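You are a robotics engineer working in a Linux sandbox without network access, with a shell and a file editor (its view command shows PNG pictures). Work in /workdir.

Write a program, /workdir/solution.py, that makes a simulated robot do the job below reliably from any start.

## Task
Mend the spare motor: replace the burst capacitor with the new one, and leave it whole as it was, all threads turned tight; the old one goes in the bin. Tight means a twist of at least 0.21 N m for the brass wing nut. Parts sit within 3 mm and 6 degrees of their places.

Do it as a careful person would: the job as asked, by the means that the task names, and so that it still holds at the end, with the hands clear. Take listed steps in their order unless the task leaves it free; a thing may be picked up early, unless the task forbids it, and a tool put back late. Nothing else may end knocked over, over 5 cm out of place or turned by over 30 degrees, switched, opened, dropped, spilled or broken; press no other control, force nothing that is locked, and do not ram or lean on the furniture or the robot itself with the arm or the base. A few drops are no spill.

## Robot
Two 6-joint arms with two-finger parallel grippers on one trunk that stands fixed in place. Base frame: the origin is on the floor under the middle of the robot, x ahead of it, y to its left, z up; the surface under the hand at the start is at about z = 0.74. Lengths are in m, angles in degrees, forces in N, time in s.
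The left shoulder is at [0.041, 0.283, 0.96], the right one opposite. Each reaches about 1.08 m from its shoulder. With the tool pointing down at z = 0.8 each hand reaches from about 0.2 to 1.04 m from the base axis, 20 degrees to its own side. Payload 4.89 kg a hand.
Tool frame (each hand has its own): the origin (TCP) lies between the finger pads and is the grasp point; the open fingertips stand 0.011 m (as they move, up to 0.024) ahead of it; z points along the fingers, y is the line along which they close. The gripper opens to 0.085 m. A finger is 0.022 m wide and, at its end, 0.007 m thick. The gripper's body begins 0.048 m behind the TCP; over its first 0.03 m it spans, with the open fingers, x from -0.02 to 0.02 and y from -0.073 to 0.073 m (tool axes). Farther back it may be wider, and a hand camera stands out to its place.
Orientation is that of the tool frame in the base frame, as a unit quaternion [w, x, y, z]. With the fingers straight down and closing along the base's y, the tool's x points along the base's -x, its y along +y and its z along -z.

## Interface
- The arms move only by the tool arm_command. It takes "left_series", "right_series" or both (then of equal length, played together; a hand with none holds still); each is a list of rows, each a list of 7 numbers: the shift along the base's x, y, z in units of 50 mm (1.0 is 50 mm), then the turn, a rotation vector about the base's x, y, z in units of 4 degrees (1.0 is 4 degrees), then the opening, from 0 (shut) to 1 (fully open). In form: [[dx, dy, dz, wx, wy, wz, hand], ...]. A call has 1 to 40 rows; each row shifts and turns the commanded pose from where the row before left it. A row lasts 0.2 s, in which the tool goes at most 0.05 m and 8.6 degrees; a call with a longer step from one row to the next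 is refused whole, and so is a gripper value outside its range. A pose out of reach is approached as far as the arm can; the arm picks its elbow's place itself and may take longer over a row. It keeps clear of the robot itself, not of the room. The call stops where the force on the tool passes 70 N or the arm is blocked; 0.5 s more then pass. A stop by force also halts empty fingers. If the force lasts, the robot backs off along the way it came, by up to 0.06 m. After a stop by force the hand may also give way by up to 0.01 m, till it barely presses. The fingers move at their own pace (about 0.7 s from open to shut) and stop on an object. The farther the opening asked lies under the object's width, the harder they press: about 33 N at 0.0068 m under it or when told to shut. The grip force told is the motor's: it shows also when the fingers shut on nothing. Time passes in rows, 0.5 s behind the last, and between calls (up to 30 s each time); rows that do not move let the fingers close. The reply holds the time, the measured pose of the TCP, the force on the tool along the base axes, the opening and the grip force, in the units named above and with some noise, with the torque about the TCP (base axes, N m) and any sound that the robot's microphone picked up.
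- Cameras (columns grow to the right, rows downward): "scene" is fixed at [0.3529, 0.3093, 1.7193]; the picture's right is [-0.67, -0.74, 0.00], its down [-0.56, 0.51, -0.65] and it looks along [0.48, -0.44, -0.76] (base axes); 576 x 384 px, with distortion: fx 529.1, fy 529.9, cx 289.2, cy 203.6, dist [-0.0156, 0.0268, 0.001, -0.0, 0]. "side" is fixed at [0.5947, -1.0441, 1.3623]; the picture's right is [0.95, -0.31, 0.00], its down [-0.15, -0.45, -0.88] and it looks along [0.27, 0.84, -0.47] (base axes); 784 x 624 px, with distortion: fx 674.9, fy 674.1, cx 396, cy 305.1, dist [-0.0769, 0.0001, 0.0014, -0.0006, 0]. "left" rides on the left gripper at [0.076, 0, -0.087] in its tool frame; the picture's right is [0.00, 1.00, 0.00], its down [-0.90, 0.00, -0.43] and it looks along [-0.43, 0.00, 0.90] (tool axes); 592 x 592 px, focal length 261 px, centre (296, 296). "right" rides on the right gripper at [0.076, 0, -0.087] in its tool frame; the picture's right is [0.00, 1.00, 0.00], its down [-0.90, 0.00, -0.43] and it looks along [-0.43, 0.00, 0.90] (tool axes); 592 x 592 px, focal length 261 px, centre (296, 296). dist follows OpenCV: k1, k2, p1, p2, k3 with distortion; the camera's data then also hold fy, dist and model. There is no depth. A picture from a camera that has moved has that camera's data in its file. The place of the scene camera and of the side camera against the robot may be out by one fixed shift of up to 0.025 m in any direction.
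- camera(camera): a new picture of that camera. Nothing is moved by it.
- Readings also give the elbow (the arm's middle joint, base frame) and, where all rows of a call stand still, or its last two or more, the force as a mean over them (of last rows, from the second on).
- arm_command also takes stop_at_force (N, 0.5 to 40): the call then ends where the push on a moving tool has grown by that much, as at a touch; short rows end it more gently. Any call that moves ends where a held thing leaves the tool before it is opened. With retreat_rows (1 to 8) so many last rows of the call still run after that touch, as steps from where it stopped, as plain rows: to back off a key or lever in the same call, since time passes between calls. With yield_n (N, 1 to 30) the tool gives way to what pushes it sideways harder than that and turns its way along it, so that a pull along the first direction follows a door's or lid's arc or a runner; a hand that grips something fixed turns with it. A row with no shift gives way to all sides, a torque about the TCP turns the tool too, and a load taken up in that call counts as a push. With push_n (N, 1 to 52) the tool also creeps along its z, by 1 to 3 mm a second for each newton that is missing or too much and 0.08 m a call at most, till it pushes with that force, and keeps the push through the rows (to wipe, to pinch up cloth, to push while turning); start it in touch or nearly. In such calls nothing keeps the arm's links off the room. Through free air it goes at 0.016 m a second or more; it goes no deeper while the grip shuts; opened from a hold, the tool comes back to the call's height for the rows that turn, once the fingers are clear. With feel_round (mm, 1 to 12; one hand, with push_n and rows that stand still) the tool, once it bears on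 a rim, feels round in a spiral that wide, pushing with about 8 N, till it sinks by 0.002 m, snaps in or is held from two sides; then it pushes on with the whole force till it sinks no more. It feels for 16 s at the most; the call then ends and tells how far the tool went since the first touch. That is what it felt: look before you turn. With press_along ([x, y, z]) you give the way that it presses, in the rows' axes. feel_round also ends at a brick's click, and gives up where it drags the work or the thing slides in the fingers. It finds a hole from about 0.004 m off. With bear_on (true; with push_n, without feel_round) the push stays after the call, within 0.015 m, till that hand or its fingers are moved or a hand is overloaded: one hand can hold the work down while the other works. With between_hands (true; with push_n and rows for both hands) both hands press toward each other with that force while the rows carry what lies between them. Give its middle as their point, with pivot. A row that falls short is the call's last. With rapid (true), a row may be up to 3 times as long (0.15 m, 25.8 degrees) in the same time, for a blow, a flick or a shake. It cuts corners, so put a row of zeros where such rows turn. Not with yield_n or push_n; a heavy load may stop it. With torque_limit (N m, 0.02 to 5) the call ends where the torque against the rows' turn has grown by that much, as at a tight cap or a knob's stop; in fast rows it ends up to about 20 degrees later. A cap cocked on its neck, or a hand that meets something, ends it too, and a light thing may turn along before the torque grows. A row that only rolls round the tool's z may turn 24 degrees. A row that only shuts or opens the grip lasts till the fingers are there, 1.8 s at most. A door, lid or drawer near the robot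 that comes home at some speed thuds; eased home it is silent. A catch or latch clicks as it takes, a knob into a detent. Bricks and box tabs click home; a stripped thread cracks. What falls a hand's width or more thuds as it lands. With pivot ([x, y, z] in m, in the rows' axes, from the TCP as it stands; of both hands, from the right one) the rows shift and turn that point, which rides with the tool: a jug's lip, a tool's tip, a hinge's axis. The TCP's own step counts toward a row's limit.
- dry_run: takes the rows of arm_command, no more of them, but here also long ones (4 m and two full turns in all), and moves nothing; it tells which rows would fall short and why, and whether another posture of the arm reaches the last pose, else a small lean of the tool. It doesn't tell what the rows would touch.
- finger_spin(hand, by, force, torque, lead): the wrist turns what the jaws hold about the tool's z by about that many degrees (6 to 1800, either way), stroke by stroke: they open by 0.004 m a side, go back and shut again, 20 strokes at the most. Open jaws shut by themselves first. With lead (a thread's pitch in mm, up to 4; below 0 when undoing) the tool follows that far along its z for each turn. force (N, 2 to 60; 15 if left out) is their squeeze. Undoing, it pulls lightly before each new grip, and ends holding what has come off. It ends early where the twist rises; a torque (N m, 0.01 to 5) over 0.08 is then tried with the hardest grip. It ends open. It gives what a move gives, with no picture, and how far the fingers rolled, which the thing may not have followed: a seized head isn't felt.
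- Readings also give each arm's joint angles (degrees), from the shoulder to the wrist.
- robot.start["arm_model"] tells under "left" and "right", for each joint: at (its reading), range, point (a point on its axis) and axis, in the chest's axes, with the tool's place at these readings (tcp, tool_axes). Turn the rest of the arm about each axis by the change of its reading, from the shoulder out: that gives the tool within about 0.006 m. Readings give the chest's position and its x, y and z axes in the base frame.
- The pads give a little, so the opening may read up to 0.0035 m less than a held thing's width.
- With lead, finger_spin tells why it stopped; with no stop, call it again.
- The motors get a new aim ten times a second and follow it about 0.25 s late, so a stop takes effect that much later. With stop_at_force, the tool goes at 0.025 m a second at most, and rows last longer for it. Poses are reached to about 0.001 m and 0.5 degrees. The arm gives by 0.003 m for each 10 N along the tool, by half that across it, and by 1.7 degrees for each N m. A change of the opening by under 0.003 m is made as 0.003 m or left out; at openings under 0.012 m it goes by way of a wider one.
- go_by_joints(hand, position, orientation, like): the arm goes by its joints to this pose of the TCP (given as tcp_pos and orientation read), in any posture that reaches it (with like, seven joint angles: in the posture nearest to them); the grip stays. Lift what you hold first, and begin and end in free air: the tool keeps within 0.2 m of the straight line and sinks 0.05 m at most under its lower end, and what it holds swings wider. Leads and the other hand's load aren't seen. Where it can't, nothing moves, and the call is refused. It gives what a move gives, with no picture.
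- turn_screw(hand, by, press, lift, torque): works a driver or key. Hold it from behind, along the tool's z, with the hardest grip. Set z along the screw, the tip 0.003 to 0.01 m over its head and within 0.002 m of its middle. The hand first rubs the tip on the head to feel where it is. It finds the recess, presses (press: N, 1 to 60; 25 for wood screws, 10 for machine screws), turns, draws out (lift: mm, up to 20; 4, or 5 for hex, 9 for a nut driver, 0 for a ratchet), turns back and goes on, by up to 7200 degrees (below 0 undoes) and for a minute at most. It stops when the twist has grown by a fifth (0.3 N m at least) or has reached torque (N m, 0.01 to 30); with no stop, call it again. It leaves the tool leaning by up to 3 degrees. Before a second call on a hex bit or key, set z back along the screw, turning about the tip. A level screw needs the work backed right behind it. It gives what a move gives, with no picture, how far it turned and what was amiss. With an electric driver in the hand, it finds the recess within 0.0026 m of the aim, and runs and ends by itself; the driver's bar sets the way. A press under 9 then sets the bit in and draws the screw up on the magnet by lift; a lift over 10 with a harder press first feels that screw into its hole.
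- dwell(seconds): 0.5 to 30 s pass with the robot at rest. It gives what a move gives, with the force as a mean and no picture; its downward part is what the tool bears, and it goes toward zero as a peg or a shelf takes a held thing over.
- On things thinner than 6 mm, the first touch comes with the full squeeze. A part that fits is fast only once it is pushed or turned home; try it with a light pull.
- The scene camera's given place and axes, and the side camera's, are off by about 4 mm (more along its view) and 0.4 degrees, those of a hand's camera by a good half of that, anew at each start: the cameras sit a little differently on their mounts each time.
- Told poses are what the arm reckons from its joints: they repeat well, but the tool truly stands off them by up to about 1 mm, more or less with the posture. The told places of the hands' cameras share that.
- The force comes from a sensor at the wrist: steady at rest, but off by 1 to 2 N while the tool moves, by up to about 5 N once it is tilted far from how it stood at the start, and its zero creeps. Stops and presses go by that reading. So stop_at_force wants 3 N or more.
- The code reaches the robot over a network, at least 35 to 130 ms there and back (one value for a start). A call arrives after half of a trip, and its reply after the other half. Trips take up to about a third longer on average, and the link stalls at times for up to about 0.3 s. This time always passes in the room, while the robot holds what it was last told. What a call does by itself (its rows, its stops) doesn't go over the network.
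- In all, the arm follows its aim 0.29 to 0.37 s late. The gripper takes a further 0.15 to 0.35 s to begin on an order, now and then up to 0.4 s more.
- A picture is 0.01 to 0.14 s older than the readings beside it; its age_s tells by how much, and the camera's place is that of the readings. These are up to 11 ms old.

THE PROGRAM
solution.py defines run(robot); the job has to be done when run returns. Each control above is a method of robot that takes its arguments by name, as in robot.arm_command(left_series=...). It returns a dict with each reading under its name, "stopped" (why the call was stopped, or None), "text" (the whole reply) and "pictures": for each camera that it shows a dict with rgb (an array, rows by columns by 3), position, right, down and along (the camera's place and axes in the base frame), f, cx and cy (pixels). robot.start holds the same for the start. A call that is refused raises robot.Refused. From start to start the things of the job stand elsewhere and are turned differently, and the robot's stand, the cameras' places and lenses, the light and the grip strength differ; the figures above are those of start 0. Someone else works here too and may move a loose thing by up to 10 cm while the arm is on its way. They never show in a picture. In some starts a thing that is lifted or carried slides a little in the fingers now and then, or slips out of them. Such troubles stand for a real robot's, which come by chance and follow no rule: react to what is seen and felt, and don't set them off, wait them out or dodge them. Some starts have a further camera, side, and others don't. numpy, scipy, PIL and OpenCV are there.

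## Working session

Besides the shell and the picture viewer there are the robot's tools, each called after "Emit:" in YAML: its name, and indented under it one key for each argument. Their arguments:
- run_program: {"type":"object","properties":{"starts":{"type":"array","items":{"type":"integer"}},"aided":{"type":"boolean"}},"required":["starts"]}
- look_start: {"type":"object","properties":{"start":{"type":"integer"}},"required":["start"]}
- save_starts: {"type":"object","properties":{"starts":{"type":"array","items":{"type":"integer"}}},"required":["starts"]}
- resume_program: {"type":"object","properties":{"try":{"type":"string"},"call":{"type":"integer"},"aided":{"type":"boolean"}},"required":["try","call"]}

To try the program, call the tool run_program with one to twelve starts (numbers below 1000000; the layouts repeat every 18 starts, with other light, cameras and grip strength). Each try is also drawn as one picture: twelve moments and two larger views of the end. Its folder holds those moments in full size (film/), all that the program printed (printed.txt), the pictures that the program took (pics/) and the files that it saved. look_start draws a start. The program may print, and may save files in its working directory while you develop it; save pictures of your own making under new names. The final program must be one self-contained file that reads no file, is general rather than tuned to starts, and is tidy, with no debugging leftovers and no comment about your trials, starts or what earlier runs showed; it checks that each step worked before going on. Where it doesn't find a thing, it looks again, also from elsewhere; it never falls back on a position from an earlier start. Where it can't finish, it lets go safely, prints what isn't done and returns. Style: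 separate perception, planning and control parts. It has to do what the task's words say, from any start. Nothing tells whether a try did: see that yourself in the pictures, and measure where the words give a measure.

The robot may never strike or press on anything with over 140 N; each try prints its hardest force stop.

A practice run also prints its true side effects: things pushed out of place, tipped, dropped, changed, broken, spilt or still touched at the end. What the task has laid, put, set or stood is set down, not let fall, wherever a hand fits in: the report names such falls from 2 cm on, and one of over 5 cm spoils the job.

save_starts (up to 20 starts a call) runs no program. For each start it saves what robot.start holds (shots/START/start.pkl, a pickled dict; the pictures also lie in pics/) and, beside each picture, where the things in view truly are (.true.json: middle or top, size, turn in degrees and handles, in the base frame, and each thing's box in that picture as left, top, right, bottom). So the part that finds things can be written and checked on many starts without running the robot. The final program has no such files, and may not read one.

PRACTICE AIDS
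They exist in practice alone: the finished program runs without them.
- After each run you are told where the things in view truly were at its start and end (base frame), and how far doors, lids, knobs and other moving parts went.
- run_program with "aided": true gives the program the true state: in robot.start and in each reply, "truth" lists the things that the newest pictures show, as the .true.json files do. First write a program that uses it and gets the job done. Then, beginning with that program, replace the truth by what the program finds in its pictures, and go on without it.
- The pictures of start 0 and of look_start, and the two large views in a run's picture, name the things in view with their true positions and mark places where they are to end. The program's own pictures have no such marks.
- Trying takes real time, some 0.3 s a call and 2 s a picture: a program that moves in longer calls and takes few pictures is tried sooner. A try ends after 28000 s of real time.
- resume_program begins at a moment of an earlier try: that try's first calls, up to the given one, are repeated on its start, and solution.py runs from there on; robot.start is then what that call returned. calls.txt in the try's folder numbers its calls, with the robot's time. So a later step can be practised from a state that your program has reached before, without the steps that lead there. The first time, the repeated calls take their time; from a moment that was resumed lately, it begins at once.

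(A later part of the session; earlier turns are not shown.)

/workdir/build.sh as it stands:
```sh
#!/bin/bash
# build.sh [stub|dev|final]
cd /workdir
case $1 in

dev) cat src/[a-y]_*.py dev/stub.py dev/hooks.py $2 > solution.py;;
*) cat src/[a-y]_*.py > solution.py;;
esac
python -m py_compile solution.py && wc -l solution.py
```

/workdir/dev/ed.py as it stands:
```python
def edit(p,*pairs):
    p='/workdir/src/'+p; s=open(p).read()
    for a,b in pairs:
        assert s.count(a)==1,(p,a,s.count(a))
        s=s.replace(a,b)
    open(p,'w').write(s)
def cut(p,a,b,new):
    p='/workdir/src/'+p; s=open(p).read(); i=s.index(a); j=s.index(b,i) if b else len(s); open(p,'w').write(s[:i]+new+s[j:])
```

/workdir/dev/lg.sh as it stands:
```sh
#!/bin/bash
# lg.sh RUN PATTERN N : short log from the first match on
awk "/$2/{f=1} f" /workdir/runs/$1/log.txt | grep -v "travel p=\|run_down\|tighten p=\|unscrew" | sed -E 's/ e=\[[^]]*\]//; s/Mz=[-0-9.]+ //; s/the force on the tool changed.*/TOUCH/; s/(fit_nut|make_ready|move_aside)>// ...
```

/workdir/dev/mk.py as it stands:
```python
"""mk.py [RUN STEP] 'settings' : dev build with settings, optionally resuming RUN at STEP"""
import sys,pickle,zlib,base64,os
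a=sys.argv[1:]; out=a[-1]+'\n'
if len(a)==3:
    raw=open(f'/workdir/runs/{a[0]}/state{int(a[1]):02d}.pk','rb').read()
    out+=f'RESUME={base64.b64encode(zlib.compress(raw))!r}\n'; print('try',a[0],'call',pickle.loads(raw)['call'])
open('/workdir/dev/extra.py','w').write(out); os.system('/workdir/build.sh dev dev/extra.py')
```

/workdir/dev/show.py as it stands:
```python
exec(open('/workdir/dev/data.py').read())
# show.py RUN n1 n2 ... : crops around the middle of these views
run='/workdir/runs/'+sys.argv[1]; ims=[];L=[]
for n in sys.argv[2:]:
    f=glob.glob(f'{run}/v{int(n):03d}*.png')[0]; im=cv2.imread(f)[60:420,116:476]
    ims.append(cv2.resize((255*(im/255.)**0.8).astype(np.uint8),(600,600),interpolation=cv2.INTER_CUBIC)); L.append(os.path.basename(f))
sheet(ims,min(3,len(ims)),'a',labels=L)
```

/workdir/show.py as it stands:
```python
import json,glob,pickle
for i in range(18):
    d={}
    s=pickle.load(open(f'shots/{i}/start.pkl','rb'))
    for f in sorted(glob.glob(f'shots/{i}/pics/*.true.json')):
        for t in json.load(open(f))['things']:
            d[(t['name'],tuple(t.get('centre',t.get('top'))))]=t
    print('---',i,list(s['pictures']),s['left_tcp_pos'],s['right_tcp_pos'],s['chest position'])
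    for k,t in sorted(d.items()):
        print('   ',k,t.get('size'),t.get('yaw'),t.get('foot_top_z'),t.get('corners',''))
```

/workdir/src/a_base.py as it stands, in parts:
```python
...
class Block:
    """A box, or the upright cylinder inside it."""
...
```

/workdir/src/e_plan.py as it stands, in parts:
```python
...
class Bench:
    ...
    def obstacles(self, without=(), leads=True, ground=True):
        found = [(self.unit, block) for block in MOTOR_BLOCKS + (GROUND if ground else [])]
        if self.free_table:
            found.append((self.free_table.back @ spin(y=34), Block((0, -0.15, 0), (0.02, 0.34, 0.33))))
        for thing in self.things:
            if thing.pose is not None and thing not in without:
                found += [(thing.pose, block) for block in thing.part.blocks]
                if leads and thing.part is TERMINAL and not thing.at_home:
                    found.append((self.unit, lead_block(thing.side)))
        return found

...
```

```bash
cat /tmp/bash_jobs.1000/22cd700a24d0/stdout /tmp/bash_jobs.1000/22cd700a24d0/stderr | cut -c14-
```

```text
 90 0 (-0.065, 0.058) left pick lean 20 yaw 0 [ 0.  9. 20.] -> tilt 90 [-110.   69.] lean 20 yaw -0 c=91 16.4s
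 116 0 (-0.065, 0.058) left pick lean 30 yaw -0 [ 2.  8. 19.] -> tilt 116 [-110.   68.] lean 30 yaw 0 c=100 23.8s
 90 45 (-0.065, 0.058) left pick lean 20 yaw 15 [ 0.  8. 20.] -> tilt 90 [-120.   69.] lean 20 yaw -45 c=95 25.7s
 116 45 (-0.065, 0.058) NONE 24.3s
 90 90 (-0.065, 0.058) left pick lean 20 yaw -0 [10.  0. 17.] -> tilt 90 [-122.  177.] lean 20 yaw -90 c=99 25.5s
 116 90 (-0.065, 0.058) NONE 23.4s
 90 -135 (-0.065, 0.058) right pick lean 20 yaw -15 [-11.  -4.  24.] -> tilt 30 [-130. -122.] lean 43 yaw -0 c=51 27.4s
 116 -135 (-0.065, 0.058) NONE 25.1s
 90 0 (-0.04, 0.03) left pick lean 30 yaw 0 [ 0.  9. 22.] -> tilt 90 [-110.   69.] lean 30 yaw -0 c=92 24.2s
 116 0 (-0.04, 0.03) left pick lean 40 yaw 0 [ 2.  8. 19.] -> tilt 116 [-110.   68.] lean 40 yaw 0 c=101 25.2s
 90 45 (-0.04, 0.03) left pick lean 40 yaw -15 [13.  4. 13.] -> tilt 90 [-124.   68.] lean 40 yaw -45 c=100 25.6s
 116 45 (-0.04, 0.03) left pick lean 40 yaw -15 [10.  4. 13.] -> tilt 116 [-124.   68.] lean 40 yaw -45 c=108 26.6s
 90 90 (-0.04, 0.03) left pick lean 30 yaw -30 [ 7. -4. 18.] -> tilt 90 [-124.   51.] lean 30 yaw 45 c=100 27.2s
 116 90 (-0.04, 0.03) NONE 25.8s
 90 -135 (-0.04, 0.03) left pick lean 40 yaw -45 [-4.  0. 31.] -> tilt 10 [-132.  180.] lean 40 yaw 0 c=18 29.9s
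 116 -135 (-0.04, 0.03) left pick lean 30 yaw -15 [-1. -4. 22.] -> tilt 90 [-114.   56.] lean 14 yaw -0 c=77 24.6s
 90 0 (-0.0, 0.085) left pick lean 30 yaw -90 [17.  0. 13.] -> tilt 90 [-122.  177.] lean 30 yaw -90 c=99 22.9s
 116 0 (-0.0, 0.085) left pick lean 30 yaw -90 [15.  0. 10.] -> tilt 116 [-122.  176.] lean 30 yaw -90 c=109 22.1s
 90 45 (-0.0, 0.085) left pick lean 30 yaw -105 [ 8. -8. 18.] -> tilt 90 [-120.   52.] lean 30 yaw 45 c=95 23.3s
 116 45 (-0.0, 0.085) left pick lean 30 yaw -105 [ 8. -7. 15.] -> tilt 116 [-120.   52.] lean 30 yaw 45 c=103 23.6s
 90 90 (-0.0, 0.085) left pick lean 30 yaw -90 [ 4. -9. 20.] -> tilt 90 [-110.   51.] lean 30 yaw 0 c=91 22.8s
 116 90 (-0.0, 0.085) left pick lean 30 yaw -90 [ 5. -8. 17.] -> tilt 116 [-110.   52.] lean 30 yaw 0 c=100 21.7s
 90 -135 (-0.0, 0.085) left pick lean 40 yaw -45 [-4.  0. 31.] -> tilt 10 [-132.  180.] lean 40 yaw 0 c=18 27.3s
 116 -135 (-0.0, 0.085) left pick lean 30 yaw -75 [-1.  4. 22.] -> tilt 90 [-102.  100.] lean 14 yaw -0 c=76 21.9s
 90 0 (0.045, 0.085) NONE 17.6s
 116 0 (0.045, 0.085) NONE 17.6s
 90 45 (0.045, 0.085) NONE 16.3s
 116 45 (0.045, 0.085) NONE 17.5s
 90 90 (0.045, 0.085) NONE 19.0s
 116 90 (0.045, 0.085) NONE 18.3s
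 90 -135 (0.045, 0.085) NONE 19.7s
 116 -135 (0.045, 0.085) NONE 18.3s
 90 0 (0.05, 0.12) left pick lean 40 yaw 120 [-13.  -4.  13.] -> tilt 90 [-114.  176.] lean 40 yaw 0 c=95 16.3s
 116 0 (0.05, 0.12) left pick lean 20 yaw -60 [12.  4. 16.] -> tilt 90 [-124.   69.] lean 44 yaw -45 c=94 17.8s
 90 45 (0.05, 0.12) left pick lean 40 yaw 135 [-18.   0.   9.] -> tilt 90 [-113.  180.] lean 40 yaw -0 c=94 11.1s
 116 45 (0.05, 0.12) right pick lean 30 yaw 135 [-15.   0.  10.] -> tilt 90 [ -65. -252.] lean 56 yaw -0 c=85 16.6s
 90 90 (0.05, 0.12) left pick lean 40 yaw 120 [-10.   8.  16.] -> tilt 90 [-118.  188.] lean 40 yaw -0 c=95 13.2s
 116 90 (0.05, 0.12) left pick lean 40 yaw 120 [-8.  7. 15.] -> tilt 116 [-118.  187.] lean 40 yaw -0 c=104 15.8s
 90 -135 (0.05, 0.12) left pick lean 40 yaw 135 [ 4.  0. 28.] -> tilt 10 [-112.   60.] lean 40 yaw 0 c=15 10.1s
 116 -135 (0.05, 0.12) left pick lean 30 yaw -45 [-7.  0. 23.] -> tilt 30 [-113.   63.] lean 56 yaw 135 c=35 21.1s
```

```bash
cd /workdir && python dev/mk.py 027_start2 11 "$(cat dev/x_fall.txt)
THING='hood'; SPOT=(-0.08,-0.27); YAW=20; SEED=1; FALLS=[(60,0.02),(-50,0.02),(65,0.04),(-60,0.03)]"
```

```text
2093 solution.py
try 027_start2 call 301
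```

Emit:
resume_program:
  try: "027_start2"
  call: 301
  aided: true

```text
start 2: the program ran to its end; ended at 1122 s after 115 calls; force stops 0; side effects: start hood on the floor; picture: runs/037_start2/film.png
truly, at the start (base frame, m): new capacitor middle [0.748, -0.175, 0.789], turned -61.0 degrees; green terminal hood middle [0.755, 0.0, 0.881], turned -90.0 degrees; brass wing nut middle [0.755, 0.056, 0.9], turned -90.0 degrees; brass wing nut middle [0.755, -0.056, 0.9], turned -90.0 degrees; burst capacitor middle [0.753, 0.0, 0.813], turned -90.0 degrees; scrap tray top [0.809, 0.324, 0.744], turned -87.0 degrees; green motor lead middle [0.81, -0.055, 0.829]
truly, at the end (base frame, m): new capacitor middle [0.753, 0.0, 0.813], turned -90.0 degrees; green terminal hood middle [0.195, -0.31, 0.032], turned -160.0 degrees; black push-on terminal middle [0.755, 0.012, 0.866], turned -91.0 degrees; green push-on terminal middle [0.755, -0.012, 0.866], turned -90.0 degrees; brass wing nut middle [0.633, 0.107, 0.749], turned 0.0 degrees; brass wing nut middle [0.632, -0.109, 0.749], turned 0.0 degrees; burst capacitor middle [0.818, 0.335, 0.793], turned -89.0 degrees; scrap tray top [0.809, 0.324, 0.744], turned -87.0 degrees
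0 ready after 0 moves; try 0 t 762
    move_aside tilt 90 [ -59. -269.   31.]
1 ready after 1 moves; try 0 t 854
2 ready after 0 moves; try 0 t 888
    move_aside tilt 3 [ 189. -511.   -6.]
  trouble: no hand can get at the hood 1060
    move_aside tilt 3 [ 194. -519.   -7.]
  trouble: no hand can get at the hood 1083
    move_aside tilt 4 [ 190. -518.   -4.]
  trouble: no hand can get at the hood 1107
```

```bash
cd /workdir && dev/lg.sh 037_start2 "DROP 0" 100 220 | grep -v "creep\|back_off\|_ma>grip p" | head -60
```

```text
  DROP 0
  LOOK 005_r_exp-examine hood [([0.665, -0.278, 0.772], -75.0, 90)]
  LOOK 006_r_exp-examine hood [([0.665, -0.278, 0.772], -75.0, 90)]
  find hood (0.015, 0.015) [ 696.4 -269.7  772.4] y-164.5 t90 [0.15, 0.5] 1.0s ERR [-0.6 -0.4  0. ] -179.5
  LOOK 007_r_exp-grip hood [([0.665, -0.278, 0.772], -75.0, 90)]
  adjusted hood [ 697.  -269.5  772.4] y-164.5 t90 [0.53] 0.1s ERR [ 0.  -0.2  0. ] -179.5
821 r exp>_ma>grip>set_jaws p=[ 629.2 -287.7  781.3] yaw=15.2 lean=[ 13.3 -48.3] F=[2.7, -3.1, 3.2] w=24.1   
824 r exp>_ma>lift p=[ 629.  -287.7  800.4] yaw=15.3 lean=[ 13.  -48.4] F=[2.6, -3.9, 1.0] w=24.1 h=-58.3  
  LOOK 008_r_exp-bring hood [([0.681, -0.239, 0.798], -45.0, 0)]
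  held hood [-0.1  0.  -1.1] 0.1 [0.78, 0.8] 0.2s ERR [ 0.2 -1.   1.1] -179.6
837 r exp>_ma>park>set_down>lower p=[ 687.6 -235.   810.9] yaw=44.8 lean=[-28.6  29. ] F=[1.0, 0.1, 0.5] w=24.1 h=-108.3  TOUCH
839 r exp>_ma>park>set_down>let_go>set_jaws p=[ 687.6 -235.1  810.9] yaw=44.8 lean=[-28.6  29. ] F=[0.7, 0.0, 0.0] w=50.8   
  LOOK 009_r_exp-examine hood [([0.681, -0.24, 0.773], -45.0, 0)]
  LOOK 010_r_exp-examine hood [([0.681, -0.24, 0.773], -45.0, 0)]
  find hood (0.015, 0.015) [ 681.9 -240.7  741.8] y-135.1 t0 [0.75] 0.5s ERR [ 0.9 -0.7  1.8] 179.9
  LOOK 011_r_exp-tell_sides_apart hood [([0.681, -0.24, 0.773], -45.0, 0)]
  LOOK 012_r_exp-grip hood [([0.681, -0.24, 0.773], -45.0, 0)]
  adjusted hood [ 681.8 -240.8  741.8] y45.0 t0 [0.77] 0.1s ERR [ 0.8 -0.8  1.8] 0.0
859 r exp>take>grip p=[ 681.6 -240.7  833.7] yaw=45.0 lean=[-0.3  0.1] F=[1.4, -1.5, 1.0] w=50.5   
863 r exp>take>grip>set_jaws p=[ 681.6 -240.7  813.6] yaw=45.0 lean=[-0.4  0.1] F=[1.5, -1.5, 1.2] w=24.1   
865 r exp>lift p=[ 681.5 -240.8  833.2] yaw=45.0 lean=[-0.3  0.1] F=[1.4, -2.2, -1.2] w=24.1 h=-88.5  
872 r exp p=[ 704.1 -263.1  832.3] yaw=16.1 lean=[-14.1  48.1] F=[2.4, -0.3, -0.9] w=85.3   
  DROP 1
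  LOOK 013_r_exp-examine hood [([0.664, -0.267, 0.773], -72.0, 0)]
  LOOK 014_r_exp-examine hood [([0.664, -0.267, 0.773], -72.0, 0)]
  find hood (0.015, 0.015) [ 664.7 -267.1  741.7] y18.4 t0 [0.81, 0.2] 1.2s ERR [ 0.5 -0.3  1.7] 0.4
  LOOK 015_r_exp-tell_sides_apart hood [([0.664, -0.267, 0.773], -72.0, 0)]
  LOOK 016_r_exp-grip hood [([0.664, -0.267, 0.773], -72.0, 0)]
  adjusted hood [ 664.9 -267.3  741.7] y18.4 t0 [0.79] 0.2s ERR [ 0.7 -0.4  1.7] 0.4
892 r exp>take>grip p=[ 664.5 -267.4  833.4] yaw=18.5 lean=[ 0.1 -0.2] F=[0.6, -1.4, 1.3] w=50.5   
896 r exp>take>grip>set_jaws p=[ 664.6 -267.3  813.8] yaw=18.5 lean=[ 0.1 -0.1] F=[1.8, -2.1, 1.8] w=24.1   
899 r exp>lift p=[ 664.5 -267.2  833.5] yaw=18.5 lean=[ 0.1 -0.2] F=[1.7, -1.3, -1.1] w=24.1 h=-88.5  
906 r exp p=[ 640.4 -265.   840.8] yaw=-10.0 lean=[-11.2 -63.7] F=[0.5, -2.7, 3.6] w=84.7   
  DROP 2
  LOOK 017_r_exp-examine hood [([0.195, -0.31, 0.032], -160.0, 90)]
  LOOK 018_r_exp-examine hood [([0.195, -0.31, 0.032], -160.0, 90)]
  find hood (0.015, 0.015) None [0.0, 0.0] 1.4s 
  find hood (0.13, 0.13) None [0.0, 0.0, 0.0, 0.03] 3.0s 
  LOOK 019_r_exp-overview hood [([0.195, -0.31, 0.032], -160.0, 90)]
  LOOK 020_r_exp-overview hood [([0.195, -0.31, 0.032], -160.0, 90)]
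  LOOK 021_l_exp-overview hood [([0.195, -0.31, 0.032], -160.0, 90)]
  LOOK 022_l_exp-overview hood [([0.195, -0.31, 0.032], -160.0, 90)]
  find hood (0.3, 0.55) None [0.31, 0.11, 0.16, 0.1, 0.08, 0.13, 0.31, 0.11, 0.11, 0.15, 0.09, 0.13, 0.0, 0.08] 43.6s 
  LOOK 023_r_exp-overview hood [([0.195, -0.31, 0.032], -160.0, 90)]
  LOOK 024_r_exp-overview hood [([0.195, -0.31, 0.032], -160.0, 90)]
  LOOK 025_l_exp-overview hood [([0.195, -0.31, 0.032], -160.0, 90)]
  LOOK 026_l_exp-overview hood [([0.195, -0.31, 0.032], -160.0, 90)]
  find hood (0.3, 0.55) [ 982.2 -538.6  795.3] y3.4 t137 [0.21, 0.2, 0.09, 0.11, 0.12, 0.08, 0.22, 0.2, 0.1, 0.11, 0.12, 0.08, 0.22, 0.23] 35.3s ERR [ 764.9 -230.   738.7] 73.4
  LOOK 027_r_exp-examine hood [([0.195, -0.31, 0.032], -160.0, 90)]
  LOOK 028_r_exp-examine hood [([0.195, -0.31, 0.032], -160.0, 90)]
  find hood (0.015, 0.015) None [0.39, 0.3] 1.7s 
  find hood (0.13, 0.13) [ 928.2 -511.1  771.8] y3.3 t93 [0.41, 0.45, 0.19, 0.16, 0.11, 0.31, 0.37, 0.13, 0.23] 8.2s ERR [ 766.2 -199.1  738. ] 73.3
  LOOK 029_r_exp-examine hood [([0.195, -0.31, 0.032], -160.0, 90)]
  LOOK 030_r_exp-examine hood [([0.195, -0.31, 0.032], -160.0, 90)]
  find hood (0.015, 0.015) [ 948.6 -511.6  735.9] y3.5 t3 [0.37, 0.39] 1.6s ERR [ 751.6 -201.9  736.8] 73.5
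  LOOK 031_r_exp-tell_sides_apart hood [([0.195, -0.31, 0.032], -160.0, 90)]
  TROUBLE no hand can get at the hood
  LOOK 032_r_exp-examine hood [([0.195, -0.31, 0.032], -160.0, 90)]
  LOOK 033_r_exp-examine hood [([0.195, -0.31, 0.032], -160.0, 90)]
  find hood (0.015, 0.015) [ 949.  -520.2  734.9] y-176.5 t3 [0.45, 0.34] 1.4s ERR [ 752.5 -210.2  735.9] -106.5
```

```bash
cd /workdir && python - <<'E'
exec(open('dev/ed.py').read())
edit('e_plan.py',("Block((0, -0.15, 0), (0.02, 0.34, 0.33))","Block((0, -0.15, 0), (0.3, 0.34, 0.33))"))
E
python dev/mk.py 027_start2 11 "DROPS={11:4}; FRACS=[0.55,0.65,0.75,0.85]; LAST=11; ATTEMPTS=9"
```

```text
2067 solution.py
try 027_start2 call 301
```

Emit:
resume_program:
  try: "027_start2"
  call: 301
  aided: true

```text
start 2: the program ran to its end; ended at 2267 s after 306 calls; force stops 0; side effects: none; picture: runs/038_start2/film.png
truly, at the start (base frame, m): new capacitor middle [0.748, -0.175, 0.789], turned -61.0 degrees; green terminal hood middle [0.755, 0.0, 0.881], turned -90.0 degrees; brass wing nut middle [0.755, 0.056, 0.9], turned -90.0 degrees; brass wing nut middle [0.755, -0.056, 0.9], turned -90.0 degrees; burst capacitor middle [0.753, 0.0, 0.813], turned -90.0 degrees; scrap tray top [0.809, 0.324, 0.744], turned -87.0 degrees; green motor lead middle [0.81, -0.055, 0.829]
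truly, at the end (base frame, m): new capacitor middle [0.753, 0.0, 0.813], turned -90.0 degrees; green terminal hood middle [0.676, -0.102, 0.787], turned 138.0 degrees; black push-on terminal middle [0.755, 0.012, 0.866], turned -91.0 degrees; green push-on terminal middle [0.755, -0.012, 0.866], turned -90.0 degrees; brass wing nut middle [0.633, 0.107, 0.749], turned 0.0 degrees; brass wing nut middle [0.604, -0.115, 0.749], turned -121.0 degrees; burst capacitor middle [0.818, 0.335, 0.793], turned -89.0 degrees; scrap tray top [0.809, 0.324, 0.744], turned -87.0 degrees
  drop hood [ -74. -176.  196.]
  trouble: the hood slipped out of the fingers 779
  drop hood [ -47. -112.  196.]
  trouble: the hood slipped out of the fingers 921
  trouble: the hood is not to be seen 1079
  trouble: the hood is not to be seen 1269
  trouble: the hood is not to be seen 1461
  trouble: the hood is not to be seen 1653
  trouble: the hood is not to be seen 1845
  trouble: the hood is not to be seen 2037
  trouble: the hood is not to be seen 2228
Stopped because the hood is not to be seen. Not done: put the hood back.
```

```bash
cd /workdir && dev/lg.sh 038_start2 "DROP" 100 220 | grep -v "creep\|back_off\|_ma>grip p" | head -34; python dev/show.py 038_start2 5 6 15 16 18 22
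```

```text
  DROP hood [ 681.8 -177.1  937.6] y-0.2 t0 row 12/22 unit frame [ -74. -176.  196.]
  TROUBLE the hood slipped out of the fingers
STEP 11 put the hood back call 317 state 31
  LOOK 005_r_fit_hood-examine hood [([0.636, -0.224, 0.77], -67.0, 133)]
  LOOK 006_r_fit_hood-examine hood [([0.636, -0.224, 0.77], -67.0, 133)]
  find hood (0.015, 0.015) None [0.11, 0.12] 1.2s 
  find hood (0.13, 0.13) [ 659.8 -214.5  792.7] y23.2 t131 [0.11, 0.3, 0.08, 0.16, 0.1, 0.07, 0.12, 0.37, 0.09, 0.15, 0.1, 0.08, 0.44, 0.15] 22.4s ERR [ 0.9 -0.3  0.7] 0.2
  LOOK 007_r_fit_hood-examine hood [([0.636, -0.224, 0.77], -67.0, 133)]
  LOOK 008_r_fit_hood-examine hood [([0.636, -0.224, 0.77], -67.0, 133)]
  find hood (0.015, 0.015) [ 659.1 -214.7  793.3] y23.4 t134 [0.45, 0.56] 1.4s ERR [ 1.1 -0.2  0.3] 0.4
  LOOK 009_r_fit_hood-grip hood [([0.636, -0.224, 0.77], -67.0, 133)]
  adjusted hood [ 659.2 -214.8  793.3] y23.4 t134 [0.63] 0.1s ERR [ 1.2 -0.3  0.3] 0.4
842 r fit_hood>grip p=[ 593.3 -242.4  777.1] yaw=-157.1 lean=[ 19.8 -46.1] F=[2.5, -4.1, 3.3] w=49.9   
848 r fit_hood>grip>lower p=[ 607.8 -236.5  762.8] yaw=-157.1 lean=[ 19.8 -46.2] F=[3.2, -3.7, 3.2] w=49.9   TOUCH
850 r fit_hood>grip>set_jaws p=[ 607.7 -237.1  764.6] yaw=-157.1 lean=[ 19.7 -46.4] F=[2.7, -3.7, 7.1] w=24.1   
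853 r fit_hood>lift p=[ 607.9 -237.   782.4] yaw=-157.2 lean=[ 19.8 -45.9] F=[3.1, -3.8, 0.5] w=24.1 h=-39.1  
  LOOK 010_r_fit_hood-bring hood [([0.642, -0.265, 0.802], 86.0, 12)]
  held hood [1.8 0.4 1.3] 2.9 [0.41, 0.52] 0.2s ERR [ 1.4 -0.1  1.1] 3.9
867 r fit_hood>park>set_down>lower p=[ 637.4 -265.1  815.7] yaw=0.5 lean=[  0.7 -65.2] F=[2.4, -3.8, 2.9] w=23.5 h=-99.4  TOUCH
868 r fit_hood>park>set_down>let_go>set_jaws p=[ 637.3 -265.1  815.9] yaw=0.5 lean=[  0.7 -65.3] F=[2.4, -3.9, 4.1] w=50.5   
  LOOK 011_r_fit_hood-examine hood [([0.639, -0.263, 0.773], 86.0, 0)]
  LOOK 012_r_fit_hood-examine hood [([0.639, -0.263, 0.773], 86.0, 0)]
  find hood (0.015, 0.015) [ 639.9 -263.5  741.7] y-4.0 t0 [0.81, 0.25] 1.3s ERR [ 0.8 -0.5  1.7] -180.0
  LOOK 013_r_fit_hood-tell_sides_apart hood [([0.639, -0.263, 0.773], 86.0, 0)]
  LOOK 014_l_fit_hood-grip hood [([0.639, -0.263, 0.773], 86.0, 0)]
  adjusted hood [ 638.4 -263.4  741.7] y176.1 t0 [0.5] 0.1s ERR [-0.5 -0.4  1.7] 0.1
903 l fit_hood>take>grip p=[ 638.1 -263.9  833.1] yaw=175.6 lean=[0.  0.5] F=[-1.0, 0.1, 0.0] w=50.5   
910 l fit_hood>take>grip>set_jaws p=[ 638.8 -263.   813. ] yaw=176.1 lean=[-0.1 -0.1] F=[-1.1, 0.6, 0.0] w=24.1   
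912 l fit_hood>insert>lift p=[ 638.4 -262.8  833.2] yaw=176.2 lean=[ 0.1 -0.1] F=[-0.9, 0.6, -1.9] w=24.1 h=-88.0  
  DROP hood [ 709.  -113.2  937.7] y-76.8 t2 row 22/34 unit frame [ -47. -112.  196.]
  TROUBLE the hood slipped out of the fingers
STEP 11 put the hood back call 360 state 51
  LOOK 015_r_fit_hood-examine hood [([0.676, -0.102, 0.787], 138.0, 82)]
  LOOK 016_r_fit_hood-examine hood [([0.676, -0.102, 0.787], 138.0, 82)]
```

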